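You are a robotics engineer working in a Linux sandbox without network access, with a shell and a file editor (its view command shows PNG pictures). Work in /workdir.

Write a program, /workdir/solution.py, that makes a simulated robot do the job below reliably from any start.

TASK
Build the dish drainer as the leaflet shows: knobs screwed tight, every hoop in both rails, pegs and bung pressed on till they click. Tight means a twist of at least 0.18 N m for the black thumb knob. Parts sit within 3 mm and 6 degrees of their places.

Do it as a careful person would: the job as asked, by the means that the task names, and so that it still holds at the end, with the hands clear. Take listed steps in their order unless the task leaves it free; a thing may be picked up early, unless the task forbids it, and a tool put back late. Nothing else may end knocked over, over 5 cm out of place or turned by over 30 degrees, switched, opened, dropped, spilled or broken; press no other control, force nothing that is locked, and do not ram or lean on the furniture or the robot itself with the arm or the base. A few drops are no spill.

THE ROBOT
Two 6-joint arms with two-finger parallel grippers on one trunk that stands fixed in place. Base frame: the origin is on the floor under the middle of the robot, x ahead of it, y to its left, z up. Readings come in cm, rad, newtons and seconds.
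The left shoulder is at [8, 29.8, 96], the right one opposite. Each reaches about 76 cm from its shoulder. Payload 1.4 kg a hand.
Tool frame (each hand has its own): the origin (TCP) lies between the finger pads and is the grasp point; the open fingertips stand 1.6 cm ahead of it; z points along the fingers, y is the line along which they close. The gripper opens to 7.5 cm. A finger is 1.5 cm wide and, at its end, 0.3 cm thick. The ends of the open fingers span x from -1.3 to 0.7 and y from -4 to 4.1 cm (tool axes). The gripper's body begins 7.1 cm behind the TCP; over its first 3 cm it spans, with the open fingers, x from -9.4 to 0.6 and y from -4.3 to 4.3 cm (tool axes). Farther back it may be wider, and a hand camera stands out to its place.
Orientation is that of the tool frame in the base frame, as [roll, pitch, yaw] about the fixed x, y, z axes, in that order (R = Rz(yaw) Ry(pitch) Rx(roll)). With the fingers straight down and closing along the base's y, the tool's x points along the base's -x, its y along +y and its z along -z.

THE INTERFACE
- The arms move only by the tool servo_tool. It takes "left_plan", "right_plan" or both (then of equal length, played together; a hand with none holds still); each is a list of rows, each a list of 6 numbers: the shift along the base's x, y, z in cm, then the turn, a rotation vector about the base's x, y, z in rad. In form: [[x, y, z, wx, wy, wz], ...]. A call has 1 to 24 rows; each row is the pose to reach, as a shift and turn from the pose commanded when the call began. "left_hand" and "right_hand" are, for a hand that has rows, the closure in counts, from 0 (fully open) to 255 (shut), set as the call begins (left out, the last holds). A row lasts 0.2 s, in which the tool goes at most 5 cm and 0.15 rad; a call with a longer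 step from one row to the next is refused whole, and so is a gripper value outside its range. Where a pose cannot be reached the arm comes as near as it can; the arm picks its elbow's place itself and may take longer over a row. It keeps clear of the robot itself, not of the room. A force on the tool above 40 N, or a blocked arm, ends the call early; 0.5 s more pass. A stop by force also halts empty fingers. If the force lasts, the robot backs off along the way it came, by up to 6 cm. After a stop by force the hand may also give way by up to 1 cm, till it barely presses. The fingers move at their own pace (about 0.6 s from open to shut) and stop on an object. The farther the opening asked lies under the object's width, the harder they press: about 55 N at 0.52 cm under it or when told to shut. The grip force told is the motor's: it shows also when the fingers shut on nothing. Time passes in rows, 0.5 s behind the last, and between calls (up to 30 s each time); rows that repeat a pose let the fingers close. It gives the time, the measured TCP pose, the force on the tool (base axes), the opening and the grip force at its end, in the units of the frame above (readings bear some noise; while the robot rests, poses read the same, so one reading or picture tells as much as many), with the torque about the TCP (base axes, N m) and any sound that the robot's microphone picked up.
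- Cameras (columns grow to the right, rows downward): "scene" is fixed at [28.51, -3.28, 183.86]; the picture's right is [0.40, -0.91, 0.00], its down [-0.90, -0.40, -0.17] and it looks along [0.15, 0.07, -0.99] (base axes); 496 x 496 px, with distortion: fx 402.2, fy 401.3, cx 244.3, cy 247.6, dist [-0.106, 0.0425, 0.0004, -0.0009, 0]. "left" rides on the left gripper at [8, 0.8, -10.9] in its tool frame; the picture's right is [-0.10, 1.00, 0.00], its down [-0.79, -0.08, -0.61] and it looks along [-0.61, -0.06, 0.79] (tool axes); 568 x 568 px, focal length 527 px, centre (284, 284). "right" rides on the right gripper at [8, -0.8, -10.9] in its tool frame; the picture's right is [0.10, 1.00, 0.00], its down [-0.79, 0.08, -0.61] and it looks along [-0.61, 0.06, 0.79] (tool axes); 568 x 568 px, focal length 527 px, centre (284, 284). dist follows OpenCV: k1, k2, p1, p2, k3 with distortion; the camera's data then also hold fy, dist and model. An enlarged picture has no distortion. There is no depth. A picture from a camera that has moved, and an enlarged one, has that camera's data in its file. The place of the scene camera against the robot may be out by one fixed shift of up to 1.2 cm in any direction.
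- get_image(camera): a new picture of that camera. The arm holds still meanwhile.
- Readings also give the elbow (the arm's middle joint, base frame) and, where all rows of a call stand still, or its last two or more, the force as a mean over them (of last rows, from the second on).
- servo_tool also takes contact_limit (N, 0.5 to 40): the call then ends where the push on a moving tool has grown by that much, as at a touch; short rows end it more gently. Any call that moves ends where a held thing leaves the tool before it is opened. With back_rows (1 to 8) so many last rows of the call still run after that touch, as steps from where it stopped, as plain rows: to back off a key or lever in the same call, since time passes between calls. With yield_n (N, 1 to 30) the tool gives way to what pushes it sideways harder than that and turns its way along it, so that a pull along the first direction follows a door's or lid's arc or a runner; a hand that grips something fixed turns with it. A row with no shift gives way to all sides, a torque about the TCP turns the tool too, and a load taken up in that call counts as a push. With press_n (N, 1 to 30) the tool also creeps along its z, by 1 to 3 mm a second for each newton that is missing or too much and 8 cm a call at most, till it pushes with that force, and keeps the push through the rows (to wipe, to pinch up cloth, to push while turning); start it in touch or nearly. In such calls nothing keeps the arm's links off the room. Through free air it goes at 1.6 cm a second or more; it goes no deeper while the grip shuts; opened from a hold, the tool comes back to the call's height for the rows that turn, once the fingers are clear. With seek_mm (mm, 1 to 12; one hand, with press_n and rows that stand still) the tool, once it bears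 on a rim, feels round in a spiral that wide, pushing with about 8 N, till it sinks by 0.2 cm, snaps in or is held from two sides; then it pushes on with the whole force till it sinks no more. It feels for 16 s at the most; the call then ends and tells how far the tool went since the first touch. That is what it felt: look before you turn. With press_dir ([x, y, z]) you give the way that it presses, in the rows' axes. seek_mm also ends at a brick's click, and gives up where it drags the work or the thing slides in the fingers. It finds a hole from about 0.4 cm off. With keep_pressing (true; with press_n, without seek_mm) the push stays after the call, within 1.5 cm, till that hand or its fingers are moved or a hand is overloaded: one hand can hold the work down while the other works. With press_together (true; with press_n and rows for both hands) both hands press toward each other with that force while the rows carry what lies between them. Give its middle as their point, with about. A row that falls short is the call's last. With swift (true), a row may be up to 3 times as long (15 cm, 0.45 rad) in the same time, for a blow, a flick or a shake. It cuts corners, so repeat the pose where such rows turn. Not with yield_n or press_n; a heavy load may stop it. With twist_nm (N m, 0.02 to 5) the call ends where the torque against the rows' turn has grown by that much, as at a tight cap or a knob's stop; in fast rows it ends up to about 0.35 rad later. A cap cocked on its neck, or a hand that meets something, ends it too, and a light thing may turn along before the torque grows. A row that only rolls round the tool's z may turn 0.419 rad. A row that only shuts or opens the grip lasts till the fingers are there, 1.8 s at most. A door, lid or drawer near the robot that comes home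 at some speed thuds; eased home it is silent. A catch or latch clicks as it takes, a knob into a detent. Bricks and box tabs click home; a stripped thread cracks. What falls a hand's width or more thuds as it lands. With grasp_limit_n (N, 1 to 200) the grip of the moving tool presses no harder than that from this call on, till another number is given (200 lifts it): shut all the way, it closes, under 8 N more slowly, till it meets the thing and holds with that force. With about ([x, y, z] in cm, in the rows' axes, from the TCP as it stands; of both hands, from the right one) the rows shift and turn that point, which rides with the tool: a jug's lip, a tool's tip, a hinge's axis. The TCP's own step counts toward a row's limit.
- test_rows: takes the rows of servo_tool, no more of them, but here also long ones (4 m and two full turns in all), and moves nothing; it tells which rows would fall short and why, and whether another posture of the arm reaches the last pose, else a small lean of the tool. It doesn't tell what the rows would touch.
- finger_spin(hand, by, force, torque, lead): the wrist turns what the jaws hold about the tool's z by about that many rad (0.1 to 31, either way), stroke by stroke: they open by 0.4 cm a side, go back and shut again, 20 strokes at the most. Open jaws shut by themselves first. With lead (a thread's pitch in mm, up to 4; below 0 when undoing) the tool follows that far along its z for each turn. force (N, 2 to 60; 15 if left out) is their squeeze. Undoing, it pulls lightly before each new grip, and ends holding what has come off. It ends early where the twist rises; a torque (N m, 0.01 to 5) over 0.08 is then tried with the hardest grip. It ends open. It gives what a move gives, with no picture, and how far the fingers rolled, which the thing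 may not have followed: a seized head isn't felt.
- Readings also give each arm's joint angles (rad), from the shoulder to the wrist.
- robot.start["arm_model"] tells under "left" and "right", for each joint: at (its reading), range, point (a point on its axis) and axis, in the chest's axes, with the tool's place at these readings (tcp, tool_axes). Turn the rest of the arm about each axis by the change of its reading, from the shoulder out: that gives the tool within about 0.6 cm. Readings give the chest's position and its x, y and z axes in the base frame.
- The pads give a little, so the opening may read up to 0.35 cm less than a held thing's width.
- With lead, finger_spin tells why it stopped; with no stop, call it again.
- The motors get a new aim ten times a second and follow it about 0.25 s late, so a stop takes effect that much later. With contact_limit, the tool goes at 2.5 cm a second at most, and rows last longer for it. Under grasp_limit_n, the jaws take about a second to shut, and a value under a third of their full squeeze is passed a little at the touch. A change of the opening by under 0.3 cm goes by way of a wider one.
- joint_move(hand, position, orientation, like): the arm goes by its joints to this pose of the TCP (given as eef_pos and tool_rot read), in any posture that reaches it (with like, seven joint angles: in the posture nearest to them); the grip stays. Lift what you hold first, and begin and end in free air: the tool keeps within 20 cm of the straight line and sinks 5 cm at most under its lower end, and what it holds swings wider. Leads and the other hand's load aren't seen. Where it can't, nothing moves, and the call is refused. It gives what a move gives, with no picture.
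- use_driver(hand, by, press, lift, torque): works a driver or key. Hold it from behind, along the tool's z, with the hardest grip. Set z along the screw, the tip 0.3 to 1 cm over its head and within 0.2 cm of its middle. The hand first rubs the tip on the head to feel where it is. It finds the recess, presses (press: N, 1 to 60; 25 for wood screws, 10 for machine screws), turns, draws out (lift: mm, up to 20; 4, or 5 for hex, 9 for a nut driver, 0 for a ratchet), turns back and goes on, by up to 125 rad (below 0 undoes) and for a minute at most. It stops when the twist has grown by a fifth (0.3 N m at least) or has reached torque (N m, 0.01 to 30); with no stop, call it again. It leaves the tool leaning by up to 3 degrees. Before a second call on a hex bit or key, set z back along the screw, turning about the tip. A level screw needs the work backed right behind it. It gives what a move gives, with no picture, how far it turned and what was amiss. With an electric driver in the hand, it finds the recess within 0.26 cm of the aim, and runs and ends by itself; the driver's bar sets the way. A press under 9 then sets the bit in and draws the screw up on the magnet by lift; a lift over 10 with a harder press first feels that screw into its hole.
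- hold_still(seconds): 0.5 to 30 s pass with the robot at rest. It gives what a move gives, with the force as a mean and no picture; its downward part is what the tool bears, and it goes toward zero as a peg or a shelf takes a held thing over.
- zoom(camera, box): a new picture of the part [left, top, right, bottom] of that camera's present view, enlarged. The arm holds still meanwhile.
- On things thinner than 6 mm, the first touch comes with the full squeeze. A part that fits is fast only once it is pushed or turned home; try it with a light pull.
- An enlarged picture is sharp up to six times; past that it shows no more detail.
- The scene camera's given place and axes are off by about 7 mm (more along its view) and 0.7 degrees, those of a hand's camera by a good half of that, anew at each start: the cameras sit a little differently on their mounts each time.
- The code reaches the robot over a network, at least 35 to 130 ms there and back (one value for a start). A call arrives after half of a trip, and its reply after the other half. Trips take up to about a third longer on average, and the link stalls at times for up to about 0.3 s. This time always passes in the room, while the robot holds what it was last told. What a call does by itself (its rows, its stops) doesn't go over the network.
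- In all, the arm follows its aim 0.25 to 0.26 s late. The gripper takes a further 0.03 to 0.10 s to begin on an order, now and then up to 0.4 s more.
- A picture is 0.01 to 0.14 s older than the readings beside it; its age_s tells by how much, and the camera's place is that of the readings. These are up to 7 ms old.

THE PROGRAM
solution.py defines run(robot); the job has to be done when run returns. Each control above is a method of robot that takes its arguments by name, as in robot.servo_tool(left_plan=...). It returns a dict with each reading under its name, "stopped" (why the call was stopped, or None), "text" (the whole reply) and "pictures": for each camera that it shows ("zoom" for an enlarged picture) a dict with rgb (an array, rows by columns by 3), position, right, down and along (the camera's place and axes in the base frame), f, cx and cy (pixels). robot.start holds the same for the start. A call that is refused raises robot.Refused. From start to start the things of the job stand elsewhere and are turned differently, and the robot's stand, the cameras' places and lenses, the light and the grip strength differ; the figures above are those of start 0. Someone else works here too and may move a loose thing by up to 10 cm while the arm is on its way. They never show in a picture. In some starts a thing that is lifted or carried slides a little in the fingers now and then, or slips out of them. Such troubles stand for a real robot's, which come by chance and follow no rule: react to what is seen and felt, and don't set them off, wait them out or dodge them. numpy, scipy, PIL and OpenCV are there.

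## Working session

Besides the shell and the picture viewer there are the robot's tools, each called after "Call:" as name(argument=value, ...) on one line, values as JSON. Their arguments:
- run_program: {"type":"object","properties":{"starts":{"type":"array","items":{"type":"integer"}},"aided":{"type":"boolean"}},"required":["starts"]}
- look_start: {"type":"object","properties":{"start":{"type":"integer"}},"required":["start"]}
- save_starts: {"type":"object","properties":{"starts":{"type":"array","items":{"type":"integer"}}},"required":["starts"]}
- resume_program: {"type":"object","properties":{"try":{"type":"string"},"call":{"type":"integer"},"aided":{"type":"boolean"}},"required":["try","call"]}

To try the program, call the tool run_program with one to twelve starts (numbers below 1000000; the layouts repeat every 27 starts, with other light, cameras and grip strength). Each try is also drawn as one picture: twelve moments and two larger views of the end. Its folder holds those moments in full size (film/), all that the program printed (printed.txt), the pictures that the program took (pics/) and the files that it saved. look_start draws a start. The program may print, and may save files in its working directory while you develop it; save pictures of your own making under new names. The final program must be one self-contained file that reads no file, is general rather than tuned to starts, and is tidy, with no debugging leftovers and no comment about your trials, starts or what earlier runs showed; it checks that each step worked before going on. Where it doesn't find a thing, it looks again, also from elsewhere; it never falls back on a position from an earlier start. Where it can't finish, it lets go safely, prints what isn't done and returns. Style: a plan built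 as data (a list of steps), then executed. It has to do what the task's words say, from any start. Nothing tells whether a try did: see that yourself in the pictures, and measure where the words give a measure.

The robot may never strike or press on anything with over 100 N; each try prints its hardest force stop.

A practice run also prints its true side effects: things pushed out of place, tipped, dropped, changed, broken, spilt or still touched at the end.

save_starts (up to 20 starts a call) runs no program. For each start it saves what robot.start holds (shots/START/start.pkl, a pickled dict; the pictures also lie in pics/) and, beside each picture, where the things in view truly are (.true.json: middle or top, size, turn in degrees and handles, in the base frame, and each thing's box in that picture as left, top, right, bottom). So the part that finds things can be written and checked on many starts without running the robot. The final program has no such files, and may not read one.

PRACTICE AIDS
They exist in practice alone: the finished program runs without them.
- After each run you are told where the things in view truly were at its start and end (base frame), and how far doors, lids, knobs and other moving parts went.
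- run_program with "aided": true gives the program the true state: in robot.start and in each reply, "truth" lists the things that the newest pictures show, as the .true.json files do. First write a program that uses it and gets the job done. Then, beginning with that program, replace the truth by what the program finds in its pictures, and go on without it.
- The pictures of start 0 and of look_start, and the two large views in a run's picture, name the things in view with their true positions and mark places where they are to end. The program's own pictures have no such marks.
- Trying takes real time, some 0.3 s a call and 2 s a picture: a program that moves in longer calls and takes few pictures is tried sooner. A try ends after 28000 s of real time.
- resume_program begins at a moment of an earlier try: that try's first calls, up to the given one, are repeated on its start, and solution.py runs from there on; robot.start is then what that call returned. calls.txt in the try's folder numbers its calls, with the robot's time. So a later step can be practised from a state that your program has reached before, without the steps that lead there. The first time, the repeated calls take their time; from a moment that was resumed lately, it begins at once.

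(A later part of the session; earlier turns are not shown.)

View /workdir/tmp/a.png

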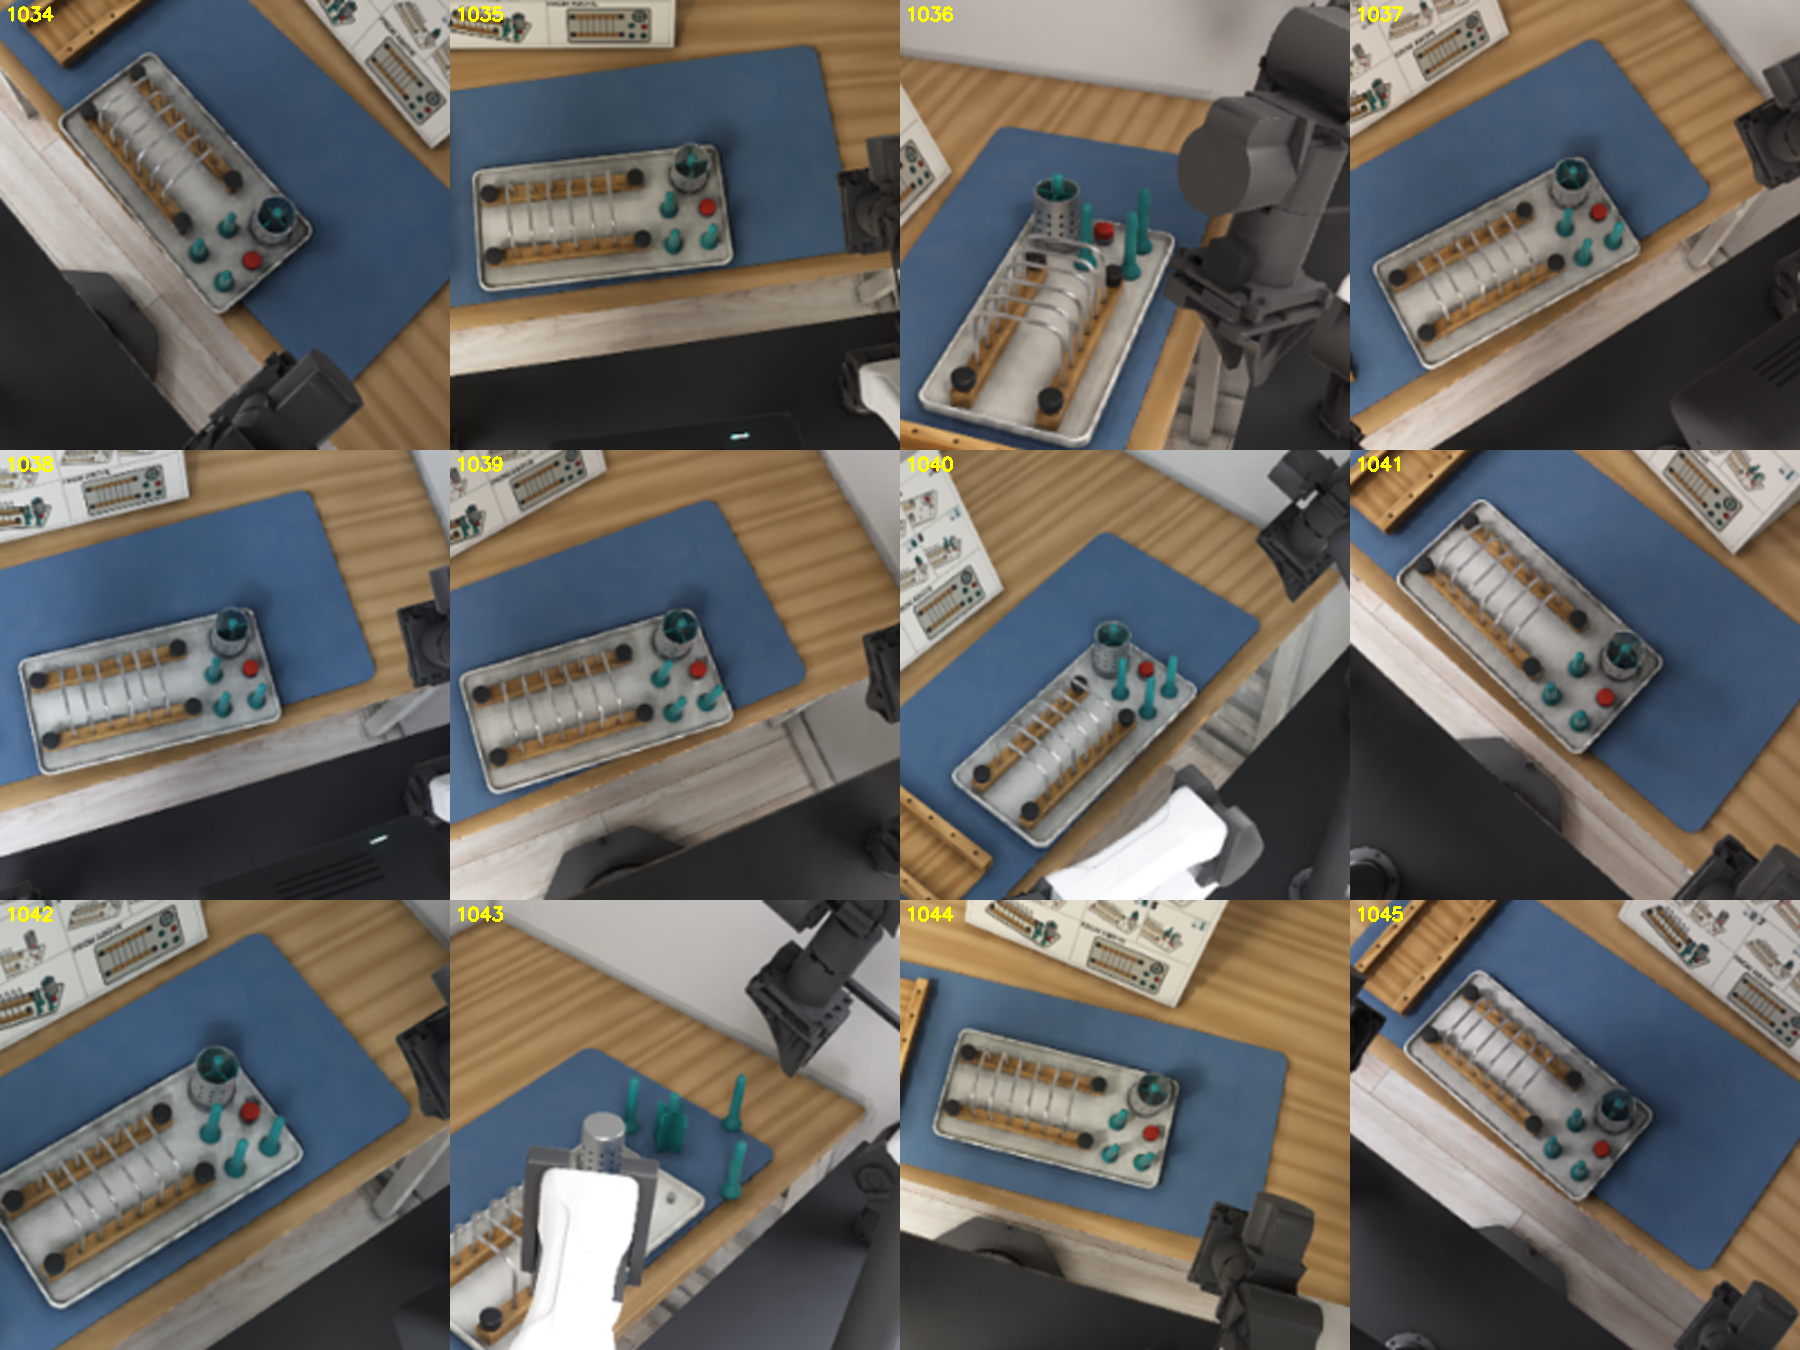

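```bash
cd /workdir && cat src/f_handling.py
```

```text
# ---------------------------------------------------------------- handling

HOVER = 4.5
FOOTPRINT = Shape([block((-HALF_WIDTH, HALF_WIDTH), (-HALF_LENGTH, HALF_LENGTH), (-1, RIM))])
PROBE = Shape([lathe([(0.5, 0), (0.5, 1.5)])])
# The hand comes to the thing as approach says; the closing fingers square it up to the grip.
Move = namedtuple("Move", "cost arm approach grip opening start end")


def hovering(shape, T, tool):
    """The tool backed off from a grip on a shape until the fingertips are above all of it."""
    depth = apply(T, shape.corners)[:, 2].max() - apply(tool, FINGERTIP * Z)[2]
    return backed(tool, max(HOVER, depth + 1.2))


class Handler(Bench):
    """Looks at loose things closely, picks them up and puts them down."""

    def nearest_arm(self, point):
        return min(self.arms, key=lambda arm: norm(point[:2] - arm.chain.foot[:2]))

    def loose(self, part=None):
        return [thing for thing in self.things if thing.shape not in (BASE, STAND)
                and not thing.mounted and part in (None, thing.shape)]

    def close_view(self, points, distance, bodies, unlike=None):
        """A slanting view from a hand that shows the most of the points, unlike another view."""
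        middle = points.mean(0)
        arm = self.nearest_arm(middle)
        self.call_on(arm)
        if arm.opening < OPEN - 0.3 and not arm.held:
            arm.set_opening(OPEN)

        def merit(tool):
            view = arm.foresight(tool)
            shown = (view.shows(points, 25) & self.in_sight(view, points, bodies)).mean()
            slant = min(angle(view.eye - middle, Z), 50 * DEG)
            apart = min(angle(view.eye - middle, unlike.eye - middle), 60 * DEG) if unlike else 0
            return 3 * shown + slant + 2 * apart - 0.15 * norm(arm.angles(tool) - arm.angles(arm.aim))

        for farther in (0, 5, 10, 20):
            options = self.viewpoints(arm, [middle], distance + farther, 20)
            if options:
                self.travel(arm, max(options, key=merit))
                return arm.look()
        raise Trouble("there is no place to look from")

    def audit(self, view, *but):
        """Checks the other loose things that a close view happens to show; tells whether none is gone."""
        gone = []
        for thing in self.loose():
            part, bodies = thing.shape, self.bodies(thing)
            if (thing in but or part is HOOP or norm(thing.middle - view.eye) > 40
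                    or self.in_sight(view, apply(thing.pose, np.r_[part.inner, part.swatch]), bodies).mean() < 0.75):
                continue
            found = self.match(part, thing.pose, view, bodies, 0.5, 0.1)
            if not thing.sure and found.upright and found.likeness > 0.9 * part.usual_likeness and part is not RAIL:
                thing.pose, thing.sure = found.pose, True
            elif thing.sure and found.likeness < 0.12:
                thing.sure = False
                gone.append(thing)
        return not gone

    def look_out(self, arm, thing):
        """A view taken before the hand goes down, in which the neighbours must be where they were."""
        view = arm.look()
        if not self.audit(view, thing):
            raise Trouble(f"something near the {thing.shape.name} has been moved")
        return view

    def readings(self, thing, view):
        """Matches for a thing round its last place: lying flat, and leaning on something."""
        part, bodies = thing.shape, self.bodies(thing)
        flat = self.spot(part, view, grid(thing.middle, 2.4, 2.4, 0.3), bodies)
        best = max(flat, default=Match(0.0, thing.pose, view))
        leaning = [self.match(part, thing.pose, view, bodies, 0.3, 0.15)]
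        if max(best, *leaning).likeness < 0.75 or not best.upright:
            upright = max((found for found in flat if found.upright), default=best)
            guesses = [thing.pose, best.pose] + [upright.pose] * (upright is not best)
            for guess, axis in itertools.product(guesses, circle(1, 0, count=6)):
                tilt = turn(axis * min(0.55 / part.leverage[0], 0.45), apply(guess, part.middle))
                leaning.append(self.match(part, tilt @ guess, view, bodies, 0.3, 0.2))
        leaning = [self.match(part, found.pose, view, bodies, 0.1, 0.1) for found in sorted(leaning)[-6:]]
        matches = flat + [found._replace(leaning=True) for found in leaning]
        best = max(matches)
        if best.likeness < (0.8 if part.colour else 0.5):
            elsewhere = [found for found in self.spot(part, view, grid(thing.middle, 12, 12, 0.5), bodies, 6, 0.1)
                         if found.likeness > best.likeness + 0.05 and found.evidence > 0.7 * best.evidence
                         and self.vacant(part, found.pose, thing)]
            if elsewhere:
                return [max(elsewhere)]
        return matches

    def cross_check(self, thing, firsts, seconds):
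        """Of the readings in two views, the way of lying that fits both best."""
        part, bodies = thing.shape, self.bodies(thing)

        def seen_like(found, anchor):
            """A reading tried in the view of another, in its own place and in that of the other."""
            shift = apply(anchor.pose, part.middle) - apply(found.pose, part.middle)
            guesses = [pose(shift) @ found.pose] + [found.pose] * int(norm(shift) > 0.5)
            again = max(self.match(part, T, anchor.view, bodies, 0.35, 0.02 + 0.05 * found.leaning) for T in guesses)
            return again._replace(leaning=found.leaning)

        pairs = []
        for found in sorted(firsts)[-10:] + sorted(seconds)[-10:]:
            first = seen_like(seen_like(found, max(seconds)), max(firsts))
            pairs.append((first, seen_like(first, max(seconds))))
        return self.ranged(part, *max(pairs, key=lambda pair: pair[0].evidence + pair[1].evidence))

    def ranged(self, part, first, second):
        """The second match at the middle one of three ranges: by its size, by the first match and by the ground."""
        points = np.array([apply(found.pose, part.middle) for found in (first, second)])
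        rays = unit(points - [first.view.eye, second.view.eye])
        crossing = np.linalg.lstsq(rays.T, points[0] - points[1], rcond=None)[0][1]
        farther = np.median([0, crossing, self.floor_gap(part, second.pose) / -rays[1, 2]])
        return second._replace(pose=pose(farther * rays[1]) @ second.pose)

    def examine(self, thing):
        """Finds out just how a thing lies, from two sides unless it plainly stands upright.

        Tells whether it was there; if not, it is forgotten.
        """
        part, view, earlier = thing.shape, None, None
        for _ in range(4):
            before = thing.middle
            view = self.close_view(apply(thing.pose, part.inner), 20 + 1.2 * part.radius, self.bodies(thing), view)
            matches = self.readings(thing, view)
            self.audit(view, thing)
            found = max(matches)
            if found.likeness < 0.7 * part.usual_likeness:
                continue
            moved = norm(apply(found.pose, part.middle) - before) > 2.4
            plain = found.likeness > 0.6 or thing.sure and norm(found.pose[:3, 3] - thing.pose[:3, 3]) < 0.6
            if earlier and not moved:
                found = self.cross_check(thing, earlier, matches)
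            thing.pose, thing.leaning = found.pose, found.leaning
            if not moved and (earlier or found.upright and plain):
                thing.sure = True
                return True
            earlier = matches
        self.things.remove(thing)
        self.refuted.append(thing)
        return False

    def check_place(self, carrier, view=None):
        """Finds the base or the stand by hand; the fixed camera helps out, and a far shift has to be seen twice."""
        for _ in range(4):
            before = carrier.pose
            view = self.close_view(apply(before, carrier.shape.skin[::9]), 38, [], view)
            if not self.refind(carrier, view):
                self.call_on(None)
                self.refind(carrier, self.scene_view(apply(before, circle(32, 0))))
            elif norm(change(before, carrier.pose)[:3]) < 2.2:
                return view
        raise Trouble(f"the {'base' if carrier is self.base else 'hoop stand'} is not to be found")

    def empty_slots(self, but=None):
        hoops = [hoop for hoop in self.all_of(HOOP) if hoop is not but]
        return [T for T in self.stand.pose @ STAND_SLOTS if all(norm((T - hoop.pose)[:2, 3]) > 2 for hoop in hoops)]

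    def examine_stand(self):
        """Measures the hoop stand, and looks in its slots for any hoop that is missed."""
        view = None
        for _ in range(3):
            view = self.check_place(self.stand, view)
            matches = [self.match(HOOP, slot, view, self.bodies(), 0.1, 0.2) for slot in self.empty_slots()]
            likely = sorted(matches, reverse=True)[:len(STAND_SLOTS) - len(self.all_of(HOOP))]
            self.things += [Thing(HOOP, found.pose) for found in likely if found.likeness > 0.42]
            if len(self.all_of(HOOP)) == len(STAND_SLOTS):
                self.stand.sure = True
                return
        raise Trouble("a hoop is not in the stand")

    def forget_doubles(self):
        """Of two things that have turned out to be the same, keeps one to be looked at again."""
        for one, other in itertools.combinations(self.loose(), 2):
            if one.shape is other.shape and norm(one.middle - other.middle) < 2.0 and other in self.things:
                self.things.remove(other)
                one.sure = False

    def take_inventory(self):
        """Finds whatever is missing, and looks closely at whatever is in doubt."""
        with self.keeping_high():
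            for _ in range(30):
                self.forget_doubles()
                if doubtful := [thing for thing in self.loose() if not thing.sure]:
                    self.examine(min(doubtful, key=lambda thing: thing.middle[1]))
                elif self.missing():
                    self.survey()
                elif not self.stand.sure or len(self.all_of(HOOP)) < len(STAND_SLOTS):
                    self.examine_stand()
                else:
                    return
        raise Trouble("the parts cannot be made out")

    def locate(self, thing):
        """Measures a thing that is about to be gripped; tells whether it was there."""
        found = self.examine(thing)
        self.take_inventory()
        return found and thing in self.things

    def track(self, thing, view, slack):
        """Follows a thing as the hand comes nearer; one that is on its guides goes with the base."""
        if thing.mounted:
            self.track_base(view, apply(inv(self.base.pose), thing.pose[:3, 3]))
            return
        lean, bodies = slack / 2 if thing.leaning else 0.015, self.bodies(thing)
        found = self.match(thing.shape, thing.pose, view, bodies, slack, lean)
        if found.likeness < 0.6:
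            rough = self.match(thing.shape, thing.pose, view, bodies, 3 * slack, lean)
            other = self.match(thing.shape, rough.pose, view, bodies, slack, lean)
            if other.likeness > found.likeness + 0.1:
                found = other
        if found.likeness > 0.25 or found.support > 0.45:
            thing.pose = found.pose
        elif self.in_sight(view, apply(thing.pose, thing.shape.inner), bodies).mean() > 0.3:
            raise Trouble(f"the {thing.shape.name} has moved")

    def reach(self, arm, thing, grip, poses, opening, rise=HOVER, ignore=(), spare=0.25):
        """Of some poses of a thing, the one where a grip is easiest, and its cost."""
        hand, options = whole_hand(round(opening, 1)), []
        for T in poses:
            tool = T @ grip.tool
            if tool[2, 2] > -0.25 or (hand.corners @ tool[2, :3]).min() + tool[2, 3] < self.table + 0.1:
                continue
            if arm.room(tool) > 0.06:
                room = min(map(arm.room, (tool, raised(tool, rise), hovering(thing.shape, T, tool))))
                if room > 0.06:
                    misses = sum(norm(change(miss, tool) / [3, 3, 3, 1, 1, 1]) < 0.45 for miss in thing.misses)
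                    options.append((0.3 / room + 0.2 * abs(arm.angles(tool)[5]) + 3 * misses, T, tool))
        best = (np.inf, None)
        for cost, T, tool in sorted(options, key=lambda option: option[0]):
            if cost < best[0] - 0.3 and self.floor_gap(hand, tool) > 0.1 and self.gap(hand, tool, ignore, 0.3) > 0.25:
                gap = min(*(self.gap(hand, backed(tool, h), ignore) for h in (0, 1.5, 3, HOVER)),
                          *(self.gap(hand_shape(grip.width), raised(tool, h), [thing]) for h in (0, 2)))
                if gap > spare and min(self.wrist_gap(arm, raised(tool, h)) for h in (0, rise)) > 1.0:
                    sights = apply(T, [grip.point, grip.point * [1, 1, 0.2]])
                    screens = self.bodies(thing, self.base, margin=0.15 if thing in ignore else 0.9)
                    cost += 1 / gap + 2 * hidden((tool @ arm.mount)[:3, 3], sights, screens).sum()
                    cost += 3 * (self.floor_gap(hand, tool, 0.6) < 0.1)
                    best = min(best, (cost, T), key=lambda option: option[0])
        return best

    def holds(self, thing, grips, arms, skew=np.zeros(3)):
        """Moves without an end: the ways in which a thing can be gripped where it lies, best first."""
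        part, found = thing.shape, []
        gap = self.floor_gap(part, thing.pose)
        starts = part.alike(raised(thing.pose, -max(gap, -0.4) if gap < 0.3 else 0))
        for grip, arm in itertools.product(grips, arms):
            approach = grip._replace(tool=turn(skew, grip.point) @ grip.tool)
            for play, spare, extra in ((3.0, 1.2, 0), (2.0, 0.25, 0), (1.0, 0.25, 1), (0.6, 0.25, 5)):
                opening = min(grip.width + play + 2 * abs(skew[0]), OPEN)
                cost, start = self.reach(arm, thing, approach, starts, opening, spare=spare)
                if start is not None:
                    cost, start = cost + grip.cost + extra + 25 * norm(skew), pose(thing.pose[:3, 3], start[:3, :3])
                    found.append(Move(cost, arm, approach, grip, opening, start, None))
                    break
        return sorted(found, key=lambda move: move.cost)

    def any_holds(self, thing):
        """All holds on a thing; where there are few, also some with the hand a little askew."""
        part = thing.shape
        found = self.holds(thing, part.grips, self.arms)
        rolls = (11, -11, 20, -20) if part is RAIL else (0, 0, 0, 4, -4, 0, 8, -8)
        for skew in np.outer(rolls, X) + self.lots.uniform(-1, 1, (len(rolls), 3)) * (1, 3, 1 if part is RAIL else 7):
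            if len(found) < 8:
                found += self.holds(thing, part.grips, self.arms, skew * DEG)
        return sorted(found, key=lambda move: move.cost)

    def plan_move(self, thing, holds, ends, rise=HOVER, spare=0.25):
< truncated lines 272-288 >
...ose, thing.pose @ approach))
        self.track(thing, self.look_out(arm, thing), 0.25)
        tool = thing.pose @ approach
        high = hovering(thing.shape, thing.pose, tool)
        arm.play([high] * 2 + between(high, backed(tool, 0.3), 0.5), rest=3)
        if arm.read("contact_force")[2] > 16:
            raise Trouble(f"the fingers met something on their way to the {thing.shape.name}")
        self.track(thing, arm.look(), 0.1)
        arm.line(thing.pose @ approach, 0.2, rest=1)
        if arm.read("contact_force")[2] > 10:
            arm.line(backed(arm.tool, 0.25), rest=4)
        arm.set_opening(0)
        hold = inv(arm.tool) @ thing.pose
        point = apply(hold, grip.point)
        hold = pose(-Y * point[1]) @ turn(swing((hold @ grip.tool)[:3, 1], Y), point) @ hold
        arm.held, arm.hold, arm.grip = thing, hold, grip
        if not arm.gripping:
            raise Trouble(f"the fingers missed the {thing.shape.name}")
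        thing.misses.clear()

    def pick(self, thing, move):
        """Grips and lifts a thing. A leaning rail is levelled first, for it may be cocked on a stud."""
        self.grasp(thing, move)
        arm, tool, lean = move.arm, move.arm.tool, swing(thing.pose[:3, 2], Z)
        level = raised(turn(lean, thing.middle) @ tool, thing.shape.radius * norm(lean))
        if thing.shape is RAIL and 2 * DEG < norm(lean) < 10 * DEG and self.gap(RAIL, thing.pose, [thing]) < 0.3:
            if arm.room(raised(level, HOVER)) > 0.03:
                tool = level
                arm.line(tool, 0.3, rest=2)
        arm.line(raised(tool, HOVER), 0.4 if thing.shape is HOOP else 0.8)

    def check_hold(self, arm, view):
        """Measures where the held thing is in the fingers; tells whether it was seen."""
        thing, tool = arm.held, arm.tool
        if not arm.gripping:
            raise Trouble(f"the {thing.shape.name} has slipped out")
        frame = tool @ pose(apply(arm.hold, arm.grip.point))
        sway = 8 if thing.shape is HOOP else 1
        spread = np.array([0.04, 0.02, 0.04, 0.1 * sway, 0.4, 0.1])
        found = None
        for wide in (1, [8, 1, 8, 4, 12, 2], [20, 2, 20, 5, 30, 4]):
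            other = fit(thing.shape, tool @ arm.hold, [view], spread * wide, self.bodies(thing), frame)
            if not found or other.support > found.support + 0.06 + 5 / (found.count + 1):
                found = other
        if found.support < 0.25 and found.count > 30:
            return False
        thing.pose, arm.hold = found.pose, inv(tool) @ found.pose
        return True

    def let_go(self, arm):
        thing, arm.held = arm.held, None
        if not thing.mounted:
            thing.pose = arm.tool @ arm.hold
        arm.set_opening(arm.grip.release)
        arm.line(hovering(thing.shape, thing.pose, arm.aim), 0.6, rest=2)

    def put_down(self, arm, end):
        """Sets the held thing down by sight or, if it is not seen, by touch."""
        self.travel(arm, raised(end @ inv(arm.hold), 3.0))
        if self.check_hold(arm, arm.look()):
            tool = end @ inv(arm.hold)
            near = raised(tool, 0.6)
            arm.play(between(arm.aim, near, 0.6) + between(near, raised(tool, -0.15), 0.2), rest=1)
        else:
            arm.press(3, rest=15)
        self.let_go(arm)

    def free_places(self, thing, rotation, near, within, keep_out=()):
        """Free places, the roomy and the near ones first: for each, the poses that fit there."""
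        part, standing = thing.shape, thing.shape.standing(rotation)
        low, high = self.mat.points[:, :2].min(0) - [0, 15], self.mat.points[:, :2].max(0) + [0, 16]
        footprint = apply(standing, part.inner[::len(part.inner) // 20 + 1] / 0.75 - part.middle / 3)
        footprint = (footprint[:, None] + circle(1.0, 0, count=4)).reshape(-1, 3)
        turns = [turn(Z * (self.mat_yaw + yaw * DEG)) for yaw in range(0, 360, 90 if part is RAIL else 15)]
        footprints = np.vstack([apply(T, footprint) for T in turns])
        places, taken = self.on_ground(grid(near, within, within, 1.5)), []
        places = places[((places[:, :2] > low) & (places[:, :2] < high)).all(1)]
        places = places[np.argsort(norm(places[:, :2] - near[:2], axis=1))]
        for spare, place in itertools.product((2.8, 2.0) if part is RAIL else (2.0, 1.0), places):
            if any(norm(place - other) < 2 * min(spare, 2) for other in taken):
                continue
            if self.gap(PROBE, pose(place), [thing]) < spare:
                continue
            under = self.on_ground(footprints + place)
            fine = (under[:, 2] == place[2]) & ((under[:, :2] > low) & (under[:, :2] < high)).all(1)
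            for solid in keep_out:
                fine &= solid.distance(footprints + place) > 0
            poses = [pose(place) @ T @ standing for T in itertools.compress(turns, fine.reshape(len(turns), -1).all(1))]
            poses = [T for T in poses if self.gap(part, T, [thing], spare) == spare]
            if poses:
                taken.append(place)
                yield [each for T in poses for each in part.alike(T, 4 if rotation[2, 2] < 0.999 else 1)]

    def carry(self, thing, holds, places, next_grips=None):
        """Takes a thing to the first of some places that will do; tells whether there was one."""
        for ends in itertools.islice(places, 24 if holds else 0):
            move = self.plan_move(thing, holds, ends, spare=1.0)
            if move and next_grips and not self.can_grip(thing, move.end, next_grips):
                ends = [T for T in ends if self.can_grip(thing, T, next_grips)]
                move = self.plan_move(thing, holds, ends, spare=1.0)
            if move:
                self.pick(thing, move)
                self.put_down(move.arm, move.end)
                return True
        return False

    def can_grip(self, thing, T, grips):
        """Whether a thing that is let go in a pose can be taken again by one of some grips."""
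        poses = thing.shape.alike(thing.shape.settled(T), 4)
        return any(self.reach(arm, thing, grip, poses, grip.release, ignore=[thing])[0] < np.inf
                   for grip in grips for arm in self.arms)

    def set_aside(self, thing, keep_out=()):
        """Moves a thing to a handy place: upright, or lying so that the next grip can right it or turn it round."""
        part, middle = thing.shape, thing.middle
        tilt, holds = angle(thing.pose[:3, 2], Z), self.any_holds(thing)
        arms = sorted({hold.arm for hold in holds}, key=lambda arm: norm((middle - arm.chain.foot)[:2]))
        righting = [grip for grip in part.grips if 40 < abs(grip.pitch) < (70 if part.leans else 55)]
        turning = [grip for grip in part.grips if grip.pitch == -90]
        for rest in part.rests:
            new_tilt = angle(rest[:3, 2], Z)
            if new_tilt > tilt + 0.6:
                break
            steep, slanting = ([grip for grip in part.grips[::2] if low <= (rest @ grip.tool)[2, 2] < high]
                               for low, high in ((-2, -0.9), (-0.9, -0.6)))
            next_grips = [righting, turning] if 1 < new_tilt < 2 else [steep, slanting]
            for grips, arm, rotation in itertools.product(next_grips, arms, part.releases(rest)):
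                places = (ends for ends in self.free_places(thing, rotation, arm.chain.foot + 36 * X, 36, keep_out)
                          if new_tilt < tilt - 0.3 or norm(apply(ends[0], part.middle) - middle) > 2)
                if self.carry(thing, holds, places, grips):
                    return True
        return False

    def shift(self, thing, keep_out=()):
        """Sets a thing aside or, if it is hemmed in, one of its neighbours."""
        if self.set_aside(thing, keep_out):
            return
        around = lathe([(15, 0), (15, 200)], *thing.middle[:2])
        for other in sorted(self.in_lane(around, self.loose()), key=lambda other: norm(other.middle - thing.middle)):
            if other is not thing and other.shape is not HOOP and other in self.things:
                if not self.locate(other) or self.set_aside(other, [*keep_out, around]):
                    return
        raise Trouble(f"the {thing.shape.name} cannot be gripped where it lies")

    def lane(self, shape, T, way):
        """The room that a shape sweeps on its way, with some to spare."""
        points = apply(T, shape.corners)
        points = points[ConvexHull(points).vertices, None] + np.r_[circle(2.2, -1, count=8), circle(2.2, 20, count=8)]
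        return Solid(np.r_[points, points + way].reshape(-1, 3))

    def in_lane(self, lane, things):
        return [thing for thing in things if lane.distance(apply(thing.pose, thing.shape.points)).min() < 0]

    def stretch(self, base):
        """How far the nearer arm has to reach for the farthest stud."""
        shoulders = [arm.chain.foot + arm.errors[FOOT] for arm in self.arms]
        return max(norm((apply(base, (*stud, 0)) - shoulders)[:, :2], axis=1).min() for stud in STUDS)

    def working_place(self):
        """Where the base should stand so that a hand can turn straight above each stud."""
        base = self.base.pose
        front = self.mat.points[:, 0].min()

        def cost(goal):
            way = goal - base[:3, 3]
            lane = self.lane(FOOTPRINT, base, way)
            studs = apply(base, [(*stud, 0) for stud in STUDS]) + way
            far = self.stretch(pose(way) @ base)
            overhang = front + 0.5 - (apply(base, [(*post, 0) for post in STUDS + PINS]) + way)[:, 0].min()
            cramped = 17.5 - abs(studs[:, 1] - self.stand.middle[1]).min()
            return (0.3 * max(far - 43.5, 0) ** 2 + 2 * max(overhang, 0) ** 2 + 0.2 * max(overhang + 3, 0)
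                    + 0.25 * max(cramped, 0) + 0.15 * norm(way) + min(norm(way), 0.7)
                    + len(self.in_lane(lane, self.loose())) + 99 * len(self.in_lane(lane, [self.stand])))

        return min(grid(base[:3, 3] - 10 * X, 12, 18, 1.0), key=cost)

    def rim_grip(self, way):
        """The arm and the grip for sliding the base, where the pull runs through its middle."""
        base = self.base.pose
        half = np.array([HALF_WIDTH, HALF_LENGTH]) - 0.2
        point = (way @ base[:3, :3])[:2]
        across = np.argmax(abs(point) / half)
        point *= half[across] / abs(point[across])
        options = []
        for aside, yaw, roll, arm in itertools.product((0, -2, 2, -4, 4), (0, 180), (0, -7, 7), self.arms):
            at = point.copy()
            at[1 - across] = np.clip(at[1 - across] + aside, 3 - half[1 - across], half[1 - across] - 3)
            grips = pinches((*at, RIM - 0.4), 0.4, 0.25, abs(aside) + abs(roll), yaw + 90 - 90 * across, roll)
            for grip in (grip for grip in grips if abs(grip.pitch) <= 15):
                cost, _ = self.reach(arm, self.base, grip, [base], 2.4)
                if cost < np.inf and arm.room(pose(way) @ base @ grip.tool) > 0.1:
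                    lane = self.lane(whole_hand(2.4), base @ grip.tool, way)
                    options.append((cost + grip.cost + 3 * len(self.in_lane(lane, self.loose())), arm, grip, lane))
        if not options:
            raise Trouble("the rim of the base is out of reach")
        return min(options, key=lambda option: option[0])[1:]

    def pull_base(self, arm, grip, way):
        """Slides the base by its rim; where it sticks, the hand pulls harder and eases it off the mat."""
        self.call_on(arm)
        arm.set_opening(2.4)
        self.travel(arm, raised(self.base.pose @ grip.tool, HOVER))
        self.track_base(arm.look(), grip.point, 3.0)
        tool = self.base.pose @ grip.tool
        arm.line(raised(tool, 1.0), 0.7, rest=2)
        arm.line(tool, 0.3, rest=2)
        bearing = arm.read("contact_force")[2]
        arm.set_opening(0)
        if not 0.15 < arm.opening < 0.8:
            raise Trouble("the fingers missed the rim")
        end, force = pose(way) @ tool, 3 * unit(way)
        for _ in range(5):
            left = (end[:3, 3] - arm.tool[:3, 3]) @ unit(way)
            if left > 0.6:
                path = between(pose(-left * unit(way)) @ end, end, 0.6)
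                arm.play([arm.pushing(T, force) for T in path], rest=2)
                force += unit(way) + Z * np.clip(2 + 0.7 * (arm.read("contact_force")[2] - bearing), 0, 5)
        arm.line(arm.tool, 0.6)
        self.shift_load(self.base, pose((arm.tool - tool)[:3, 3]) @ self.base.pose)
        self.level(self.base)
        arm.set_opening(2.0)
        arm.line(raised(arm.aim, HOVER))

    def track_base(self, view, point, doubt=1.0):
        """Measures the base against the hand, most exactly round a point of the base."""
        base = self.base.pose
        shape, bodies = self.assembly([thing for thing in self.load(self.base) if thing.shape in (BASE, RAIL)])
        if len(shape.visible_edges(base, view, bodies)[0]) < 80:
            shape, bodies = self.assembly(self.landmarks(self.base))
        about = apply(base, point)
        guess = turn(swing(base[:3, 2], Z), about) @ base
        spread = np.array([0.12 * doubt, 0.12 * doubt, 0.08 + 0.04 * doubt, 0.4, 0.4, 0.3 * doubt])
        frame = pose(about, guess[:3, :3])
        found = fit(shape, guess, [view], spread, bodies, frame)
        if found.support < 0.7:
            others = [fit(shape, guess @ pose(Y * along), [view], (0.6, 0.25, *spread[2:5], 2), bodies, frame)
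                      for along in (-1.5, -1, -0.5, 0, 0.5, 1, 1.5)]
            other = fit(shape, max(others, key=lambda each: each.support).pose, [view], spread, bodies, frame)
            if other.support > found.support + 0.04 and other.support * other.count > found.support * found.count + 3:
                found = other
        if found.support > 0.27:
            self.shift_load(self.base, found.pose)
        elif found.count > 50:
            raise Trouble("the base has moved")

    def clear_way(self, way):
        """Sets aside what the base or the hand would run into; returns the arm and its grip."""
        lanes = [self.lane(FOOTPRINT, self.base.pose, way)]
        for _ in range(20):
            blocking = self.in_lane(lanes[0], self.loose())
            if not blocking:
                arm, grip, lane = self.rim_grip(way)
                lanes[1:] = [lane]
                blocking = self.in_lane(lane, self.loose())
                if not blocking:
                    return arm, grip
            thing = max(blocking, key=lambda thing: thing.shape.radius)
            if self.locate(thing) and any(self.in_lane(lane, [thing]) for lane in lanes):
                self.shift(thing, lanes)
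        raise Trouble("the way of the base cannot be cleared")

    def bring_base_near(self):
        for near_enough in (1.2, 2.1, 2.1):
            way = self.working_place() - self.base.pose[:3, 3]
            if norm(way) < near_enough:
                return
            self.pull_base(*self.clear_way(way), way)
            self.check_place(self.base)
```

```bash
cd /workdir && cat src/g_building.py; ls runs/046_start1043/pics | head -20; cat dev/mont.py
```

```text
# ---------------------------------------------------------------- building

# A seat is a part's place on the base. At entry above it the part meets its guides with
# its feet (points of the part); it is then laid down, screwed or clicked on.
Seat = namedtuple("Seat", "part pose entry fasten feet", defaults=([(0, 0, 0)],))
RAIL_TOP = FLOOR + 2.0
SEATS = (
    [Seat(RAIL, pose((x, 5.5, FLOOR), rot(Z * 90 * DEG)), STUD_TOP - FLOOR, "lay", [11.5 * X, -11.5 * X])
     for x in (5, -5)]
    + [Seat(KNOB, pose((*stud, RAIL_TOP)), STUD_TOP - RAIL_TOP, "screw") for stud in STUDS]
    + [Seat(BUNG, pose((*DRAIN, DRAIN_TOP - 0.86)), 0.86, "click")]
    + [Seat(HOOP, pose((0, 5.5 + y, FLOOR)), 2.0, "lay", [5 * X, -5 * X]) for y in HOOP_HOLES]
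    + [Seat(CUP, pose((*RING, FLOOR)), RING_TOP - FLOOR, "lay")]
    + [Seat(DIVIDER, pose((*RING, FLOOR + 0.2)), 7.8, "lay")]
    + [Seat(PEG, pose((*pin, FLOOR)), PIN_TOP - FLOOR, "click") for pin in PINS]
)
TURNING_GRIP = min(KNOB.grips, key=lambda grip: grip.cost)
KNOB_CLEARANCE = 0.4  # the hand turns a knob as if it stood this much higher, clear of the rail
STROKE_STEP = 0.14
MOST_TURNS = 16
TIGHT = 0.42  # N m as read, which includes the friction of the wrist
# A picture tells least along the line of sight. Each try at a seat gives how far off in
# that direction the hand first looks from (None: no extra look), and how far off it aims.
TRIES = ((0, 0), (None, 0), (-7, 0.15), (8, -0.15), (0, 0.3), (None, -0.3))
GIVE = 1 / 30  # cm per N that the hand yields without the readings showing it
STEEPEST = {"lay": 23, "screw": 0, "click": 15}  # the most pitch, in degrees, of a grip that mounts a part
SEATED = {"lay": 0.4, "screw": 0.25, "click": 0.25}  # the most that a seated part may seem to stand proud
UPRIGHT = 2.3 * DEG  # a hoop that leans more in the play of its holes is set straight


def seated(seat, offset):
    return offset[2] < SEATED[seat.fasten] and abs(offset[5]) < 4 * DEG


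class Builder(Handler):
    """Puts the parts on the base."""

    def find_bench(self):
        left, right = self.arms
        self.choose_home(left, 120)
        self.choose_home(right, 60)
        with self.keeping_high():
            self.call_on(None)
        self.find_base()
        self.find_mat()
        self.find_leaflet(self.whole_scene)
        right.waiting_yaw = 0

    def calibrate_arms(self):
        with self.keeping_high():
            for arm in self.arms:
                self.call_on(arm)
                self.calibrate(arm)
        shift = np.mean([arm.errors[FOOT] for arm in self.arms], axis=0)
        self.furniture.update({name: Solid(solid.points + shift) for name, solid in TRUNK.items()})

    def plan_mount(self, thing, seat):
        place = self.base.pose @ seat.pose
        arms = [self.nearest_arm(place[:3, 3])] if seat.fasten == "screw" else self.arms
        grips = [grip for grip in seat.part.grips
                 if abs(grip.pitch) <= STEEPEST[seat.fasten] and abs(grip.point[0]) < 5 and grip.cost < 10]
        return self.plan_move(thing, self.holds(thing, grips, arms), seat.part.alike(place), seat.entry + 3)

    def relay_places(self, thing, seat, lane):
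        """Free places between the arms from which a thing could be mounted."""
        middle = min(apply(self.base.pose, np.outer(np.arange(-15, 16), Y)), key=lambda point: abs(point[1]))
        for ends in itertools.islice(self.free_places(thing, np.eye(3), middle, 18, [lane]), 24):
            now, thing.pose = thing.pose, ends[0]
            move = self.plan_mount(thing, seat)
            thing.pose = now
            if move:
                yield ends

    def fetch(self, seat):
        """Picks up a part in a grip that can mount it, after clearing its seat and putting it handy."""
        place = self.base.pose @ seat.pose
        arm, lane = self.nearest_arm(place[:3, 3]), self.lane(seat.part, place, Z)
        for _ in range(8):
            blocking = self.in_lane(lane, self.loose())
            thing = min(blocking or self.loose(seat.part),
                        key=lambda thing: (thing.shape is seat.part, norm((thing.middle - arm.chain.foot)[:2])))
            if not self.locate(thing):
                continue
            if thing.shape is seat.part and len(blocking) < 2:
                if move := self.plan_mount(thing, seat):
                    self.pick(thing, move)
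                    return
                if self.nearest_arm(thing.middle) is not arm and self.carry(
                        thing, self.holds(thing, seat.part.grips, self.arms), self.relay_places(thing, seat, lane)):
                    continue
            self.shift(thing, [lane])
        raise Trouble(f"the {seat.part.name} cannot be gripped as it has to be")

    def above(self, arm, seat, height):
        """The tool's pose that holds the part so high above its seat."""
        return self.base.pose @ raised(seat.pose, height) @ inv(arm.hold)

    def standoff(self, arm, seat):
        """Where the feet of the held part are, seen from their places."""
        return apply(inv(self.base.pose @ seat.pose) @ arm.tool @ arm.hold, seat.feet) - seat.feet

    def sight(self, arm, seat, doubt=1.0):
        """Measures the held part and the base in one picture; returns the part's height."""
        view = arm.look()
        if not self.check_hold(arm, view) and not arm.held.mounted:
            raise Trouble(f"the {seat.part.name} is not seen in the fingers")
        self.track_base(view, seat.pose[:3, 3], doubt)
        return self.standoff(arm, seat)[:, 2].max()

    def take_bearings(self, arm, seat, aside):
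        """Sights the seat from well above it, and from so far aside if there is room."""
        tool = self.above(arm, seat, seat.entry + 3)
        shifted = pose(aside * unit(tool[:3, 0] * [1, 1, 0])) @ tool
        self.travel(arm, shifted if arm.room(shifted) > 0.1 and self.arm_gap(arm, shifted) > 2 else tool)
        self.sight(arm, seat, 2.0)

    def sink(self, arm, seat, height):
        """Lowers the part straight down toward a height; returns the height that it gets to."""
        arm.line(raised(arm.aim, min((self.above(arm, seat, height) - arm.aim)[2, 3], 0)), 0.3, rest=1)
        return self.standoff(arm, seat)[:, 2].max()

    def approach(self, arm, seat, aside):
        """Lowers the part to just over its guides, aiming off by what the soft arm lags sideways."""
        high, low = (self.above(arm, seat, seat.entry + height) for height in (2.2, 1.1))
        arm.play(between(arm.aim, high, 0.6) + between(high, low, 0.3), rest=3)
        self.sight(arm, seat)
        for height in (0.7, 0.3):
            lag = 0.8 * change(arm.tool, arm.aim) * [1, 1, 0, 0, 0, 1]
            tool = self.above(arm, seat, seat.entry + height) @ pose(aside * X)
            arm.line(changed(tool, np.clip(lag, -0.5, 0.5)), 0.2, rest=2)

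    def enter(self, arm, seat, feel):
        """Tries to get the part onto its guides, if need be by feeling round; tells whether it went."""
        if seat.fasten == "click":
            return self.snap(arm, 22, seek_mm=4) or self.sight(arm, seat) < seat.entry - 0.5
        if self.sink(arm, seat, seat.entry - 0.8) > seat.entry - 0.35:
            if not feel:
                return False
            arm.press(8, seek_mm=4)
            return self.enter(arm, seat, feel=False)
        deeper = max(seat.entry - 1.6, 0)
        return (seat.fasten == "screw"
                or self.sink(arm, seat, deeper) + GIVE * arm.read("contact_force")[2] < deeper + 0.8)

    def insert(self, arm, seat):
        """Brings the held part over its seat and onto its guides."""
        if seat.fasten == "screw":
            seat = max(self.strokes(arm, seat), key=len)[0]
        for tries, (lookout, aside) in enumerate(TRIES):
            if lookout is not None:
                self.take_bearings(arm, seat, lookout)
            if norm(rotvec(arm.hold @ arm.grip.tool)) > 15 * DEG:
                raise Trouble(f"the {seat.part.name} has turned in the fingers")
            self.approach(arm, seat, aside)
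            if self.enter(arm, seat, feel=tries > 0 and seat.part in (RAIL, KNOB)):
                arm.held.mounted = True
                return
        raise Trouble(f"the {seat.part.name} does not go in")

    def lay(self, arm, seat):
        """Lowers the part all the way; one that sticks is pressed down."""
        arm.line(self.above(arm, seat, -0.1), 0.3, rest=2)
        for proud, force, options in ((0.2, 3, {}), (0.45, 8, {}), (0.6, 10, {"seek_mm": 3})):
            if self.sight(arm, seat) < proud:
                return
            arm.press(force, **options)
        if self.sight(arm, seat) > seat.entry - 0.6:
            arm.held.mounted = False
            raise Trouble(f"the {seat.part.name} does not go down")

    def snap(self, arm, force, **options):
        """Presses; tells whether a click was heard."""
        self.link.heard = ""
        arm.press(force, **options)
        return "snap" in self.link.heard or "click" in self.link.heard

    def click(self, arm, seat):
        if "snap" in self.link.heard or "click" in self.link.heard:
            return
        if not (self.snap(arm, 30, rest=15) or self.sight(arm, seat) < 0.15):
            arm.held.mounted = False
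            raise Trouble(f"the {seat.part.name} does not click")

    def strokes(self, arm, seat):
        """The clockwise rows of seats through which the hand can turn a knob."""
        rows, hand = [[]], whole_hand(5.4)
        for yaw in np.arange(0, 4 * np.pi, STROKE_STEP):
            turned = seat._replace(pose=seat.pose @ turn(-Z * yaw))
            tool = self.above(arm, turned, 0.2)
            if min(arm.room(tool), arm.room(raised(tool, 4))) > 0.06 and self.gap(hand, tool, [arm.held]) > 0.25:
                rows[-1].append(turned)
            else:
                rows.append([])
        rows = [row for row in rows if len(row) >= 5]
        if not rows:
            raise Trouble("there is no room to turn the knob")
        return rows

    def present_stroke(self, arm, seat):
        def merit(row):
            return len(row) - 100 * min(norm(change(arm.aim, self.above(arm, each, 0))[3:]) for each in row)

        return max(self.strokes(arm, seat), key=merit)

    def seating(self, thing, seat, view):
        """How a part sits on its guides, as a shift and turn from its seat; None if it is not seen there."""
        self.track_base(view, seat.pose[:3, 3])
        thing.pose = self.base.pose @ seat.pose
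        spread = (0.04, 0.04, 0.3, 2 if seat.part is HOOP else 0.7, 0.7, 8 if seat.part is DIVIDER else 0.5)
        fits = [fit(seat.part, raised(thing.pose, height), [view], spread, self.bodies(thing), thing.pose)
                for height in (0, min(seat.entry, 1.2) / 2)]
        found = fits[int(fits[1].support > fits[0].support + 0.03)]
        return change(np.eye(4), inv(thing.pose) @ found.pose) if found.support > 0.35 else None

    def regrip(self, arm, row):
        """Turns the open hand back along a row and takes the knob again; returns the knob's height."""
        arm.set_opening(5.4)
        arm.play(self.ahead(arm, row[::2][::-1], KNOB_CLEARANCE), rest=3, swift=True)
        offset = self.seating(arm.held, row[0], arm.look())
        if offset is None:
            raise Trouble("the knob is not on its stud")
        if norm(self.standoff(arm, row[0]) - Z * KNOB_CLEARANCE) > 0.25:
            arm.line(self.above(arm, row[0], KNOB_CLEARANCE), rest=2)
        arm.set_opening(0)
        if not arm.gripping:
            raise Trouble("the fingers missed the knob")
        return offset[2]

    def ahead(self, arm, row, height):
        """The tool's poses along what is left of a row."""
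        tools = [self.above(arm, seat, height) for seat in row]
        return tools[np.argmin([norm(change(arm.aim, tool)[3:]) for tool in tools]) + 1:]

    def tighten(self, arm, row):
        """Turns on by little until the knob is tight; tells whether the row sufficed."""
        for tool in self.ahead(arm, row, KNOB_CLEARANCE):
            if not arm.gripping:
                break
            arm.play([tool], rest=2)
            if arm.read("torque")[2] > TIGHT:
                return True
        return False

    def screw(self, arm, seat):
        """Turns a knob down stroke by stroke; each stroke draws the loose base back to where it stood."""
        anchor = self.base.pose @ seat.pose
        arm.play(self.ahead(arm, self.present_stroke(arm, seat), 0.2)[:24], twist_nm=0.25)
        arm.grip, arm.hold = TURNING_GRIP, inv(TURNING_GRIP.tool)
        turned = 0
        while turned < MOST_TURNS * 2 * np.pi:
            row = self.present_stroke(arm, seat)
            turned += len(row) * STROKE_STEP
            height = self.regrip(arm, row)
            drift = change(anchor, self.base.pose @ seat.pose)[:3] * [1, 1, 0]
            tools = [pose(-np.clip(drift, -0.4, 0.4)) @ tool for tool in self.ahead(arm, row, KNOB_CLEARANCE)]
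            if height > 0.2:
                arm.play(tools[1::2], swift=True)
            elif arm.play(tools[:24], twist_nm=0.15) and self.tighten(arm, row):
                return
        raise Trouble("the knob does not get tight")

    def inspect(self, thing, seat, view=None):
        """The seating of a part that was left on its guides; a doubtful one is seen from more sides."""
        offsets = []
        for k in range(3):
            if k or not view:
                points = apply(thing.pose, seat.part.inner)
                view = self.close_view(points, 20 + seat.part.radius, self.bodies(thing), view)
            offset = self.seating(thing, seat, view)
            self.level(self.base)
            if offset is not None:
                offsets.append(offset)
                if seated(seat, offset) or len(offsets) > 1:
                    break
        if not offsets:
            thing.mounted = thing.sure = False
            raise Trouble(f"the {seat.part.name} is not in its place")
        return offsets[-1]

    def occupant(self, seat):
        """The part that an earlier attempt left on a seat, if any."""
        for thing in self.all_of(seat.part):
            T = inv(self.base.pose @ seat.pose) @ thing.pose
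            if norm(T[:2, 3]) < 0.8 and T[2, 3] < seat.entry - 0.3 and T[2, 2] > 0.98:
                thing.mounted = True
            if norm(T[:2, 3]) < 1.4 and thing.mounted:
                return thing
        return None

    def take_again(self, thing, seat, offset):
        """Grips a part that is already on its guides."""
        thing.pose = self.base.pose @ seat.pose @ pose(Z * offset[2], rot(Z * offset[5]))
        move = self.plan_mount(thing, seat)
        if not move:
            raise Trouble(f"the {seat.part.name} cannot be gripped again")
        self.grasp(thing, move)

    def turned_seat(self, arm, seat):
        """The seat, turned as the held part stands on it or is most easily put on it."""
        thing, places = arm.held, seat.part.alike(self.base.pose @ seat.pose)
        if thing.mounted:
            place = min(places, key=lambda T: norm(change(thing.pose, T)))
        else:
            _, place = self.reach(arm, thing, arm.grip, places, arm.grip.release, seat.entry + 3, [thing])
        if place is None:
            raise Trouble(f"the place of the {seat.part.name} is out of reach")
        return seat._replace(pose=inv(self.base.pose) @ place)

    def straighten(self, hoop, seat, offset, past):
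        """Tips a leaning hoop a little past upright, so that it stays near that side of its holes."""
        self.take_again(hoop, seat, offset)
        arm, side = self.at_work, -np.sign(offset[3])
        for _ in range(5):
            offset = self.seating(hoop, seat, arm.look())
            if offset is None or side * offset[3] > past:
                break
            place = self.base.pose @ seat.pose
            tip = 0.8 * (side * (past + 0.5 * DEG) - offset[3])
            arm.line(turn(tip * place[:3, 0], place[:3, 3]) @ arm.aim, rest=4)
        self.let_go(arm)
        return self.inspect(hoop, seat, arm.look())

    def install(self, arm, seat):
        """Puts the held part in its place, lets it go and checks how it sits."""
        self.call_on(arm)
        thing, seat = arm.held, self.turned_seat(arm, seat)
        self.link.heard = ""
        if not thing.mounted:
            self.insert(arm, seat)
        getattr(self, seat.fasten)(arm, seat)
        self.let_go(arm)
        offset = self.inspect(thing, seat, arm.look())
        for past in (0.8, 1.2, 0.8, 1.5):
            if seat.part is HOOP and abs(offset[3]) > UPRIGHT:
                offset = self.straighten(thing, seat, offset, past * DEG)
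        if not seated(seat, offset):
            raise Trouble(f"the {seat.part.name} does not sit right")

    def holding(self):
        return next((arm for arm in self.arms if arm.held), None)

    def mount(self, seat):
        """Fills a seat, going on from wherever an earlier attempt left off."""
        if not self.holding():
            if thing := self.occupant(seat):
                offset = self.inspect(thing, seat)
                if seat.fasten != "lay" or not seated(seat, offset):
                    self.take_again(thing, seat, offset)
            else:
                self.fetch(seat)
        if arm := self.holding():
            self.install(arm, seat)
        self.occupant(seat).finished = True

    def lift_clear(self, arm):
        for _ in range(5):
            higher = (raised if arm.held else backed)(arm.tool, 2.5)
            if arm is self.at_work and self.arm_gap(arm, arm.tool) < 2.0 and arm.room(higher) > 0.02:
                arm.line(higher, 0.6)

    def stow(self, arm):
        """Puts what the hand holds on any free place."""
        thing, grip = arm.held, arm.grip
        for rest in thing.shape.rests:
            places = self.free_places(thing, rest[:3, :3], arm.chain.foot + 34 * X, 36)
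            if thing.shape is HOOP:
                places = ([slot] for slot in self.empty_slots(thing))
            for ends in itertools.islice(places, 20):
                _, end = self.reach(arm, thing, grip, [T for end in ends for T in thing.shape.alike(end)],
                                    grip.release, ignore=[thing])
                if end is not None:
                    return self.put_down(arm, end)
        self.put_down(arm, thing.origin)

    def free_hands(self, keep=None):
        """Gets the hands clear, and empty of all but one kind of part."""
        for arm in self.arms:
            if arm.held and (arm.held.mounted or not arm.gripping):
                if not arm.held.mounted:
                    T = arm.tool @ arm.hold
                    arm.held.pose, arm.held.sure = raised(T, -self.floor_gap(arm.held.shape, T)), False
                arm.held = None
            if not arm.held and arm.read("grasp_force") > 3:
                arm.set_opening(min(arm.opening + 1.0, OPEN))
            self.lift_clear(arm)
            if arm.held:
                arm.grip = arm.grip._replace(tool=inv(arm.hold))
                if arm.held.shape is not keep:
                    self.stow(arm)

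    def recover(self):
        """Finds out how things stand after a failed attempt. A hoop, hard to put away, stays in the hand."""
        self.free_hands(keep=HOOP)
        if self.stand:
            with self.keeping_high():
                self.check_place(self.base)
            self.take_inventory()
            if self.stretch(self.base.pose) > 48 and not all(knob.finished for knob in self.all_of(KNOB)):
                self.bring_base_near()

    def withdraw(self):
        self.free_hands()
        self.call_on(None)

    def attempt(self, step):
        """Carries out a step, trying again after a trouble; tells whether it is done."""
        for tries in range(8):
            try:
                if tries:
                    self.recover()
                step.action(self, *step.arguments)
                return True
            except Trouble as trouble:
                print(f"{step.name}: {trouble}")
        return False


# ---------------------------------------------------------------- the plan

Step = namedtuple("Step", "name action arguments", defaults=((),))
WITHDRAW = Step("take the hands away", Builder.withdraw)
PLAN = [
    Step("find the base and the table", Builder.find_bench),
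    Step("calibrate the arms", Builder.calibrate_arms),
    Step("find the parts", Builder.take_inventory),
    Step("bring the base within reach", Builder.bring_base_near),
    *(Step(f"mount {part.name} {number}", Builder.mount, (seat,))
      for part, seats in itertools.groupby(SEATS, key=lambda seat: seat.part)
      for number, seat in enumerate(seats, 1)),
    WITHDRAW,
]


def run(robot):
    builder = Builder(robot)
    for done, step in enumerate(PLAN):
        if not builder.attempt(step):
            builder.attempt(WITHDRAW)
            print("Not done:", ", ".join(step.name for step in PLAN[done:-1] or [step]))
            return
    print("The dish drainer is built.")
000_left.json
000_left.png
000_right.json
000_right.png
000_scene.json
000_scene.png
008_zoom.json
008_zoom.png
009_zoom.json
009_zoom.png
010_zoom.json
010_zoom.png
017_left.json
017_left.png
021_left.json
021_left.png
025_left.json
025_left.png
030_left.json
030_left.png
import sys
from PIL import Image, ImageDraw
def mont(files,out,cols=2,size=None):
    import os
    if os.path.exists(out): os.remove(out)
    ims=[Image.open(f).convert('RGB') for f in files]
    if size: ims=[i.resize((size,int(size*i.height/i.width)),Image.LANCZOS) for i in ims]
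    w=max(i.width for i in ims);h=max(i.height for i in ims)
    rows=(len(ims)+cols-1)//cols
    M=Image.new('RGB',(w*cols,h*rows))
    for k,i in enumerate(ims):
        M.paste(i,(w*(k%cols),h*(k//cols)))
        ImageDraw.Draw(M).text((w*(k%cols)+3,h*(k//cols)+3),'/'.join(files[k].split('/')[-3:]),fill=(255,0,0))
    M.save(out)
if __name__=='__main__':
    mont(sys.argv[4:],sys.argv[1],int(sys.argv[2]),int(sys.argv[3]) or None)
```

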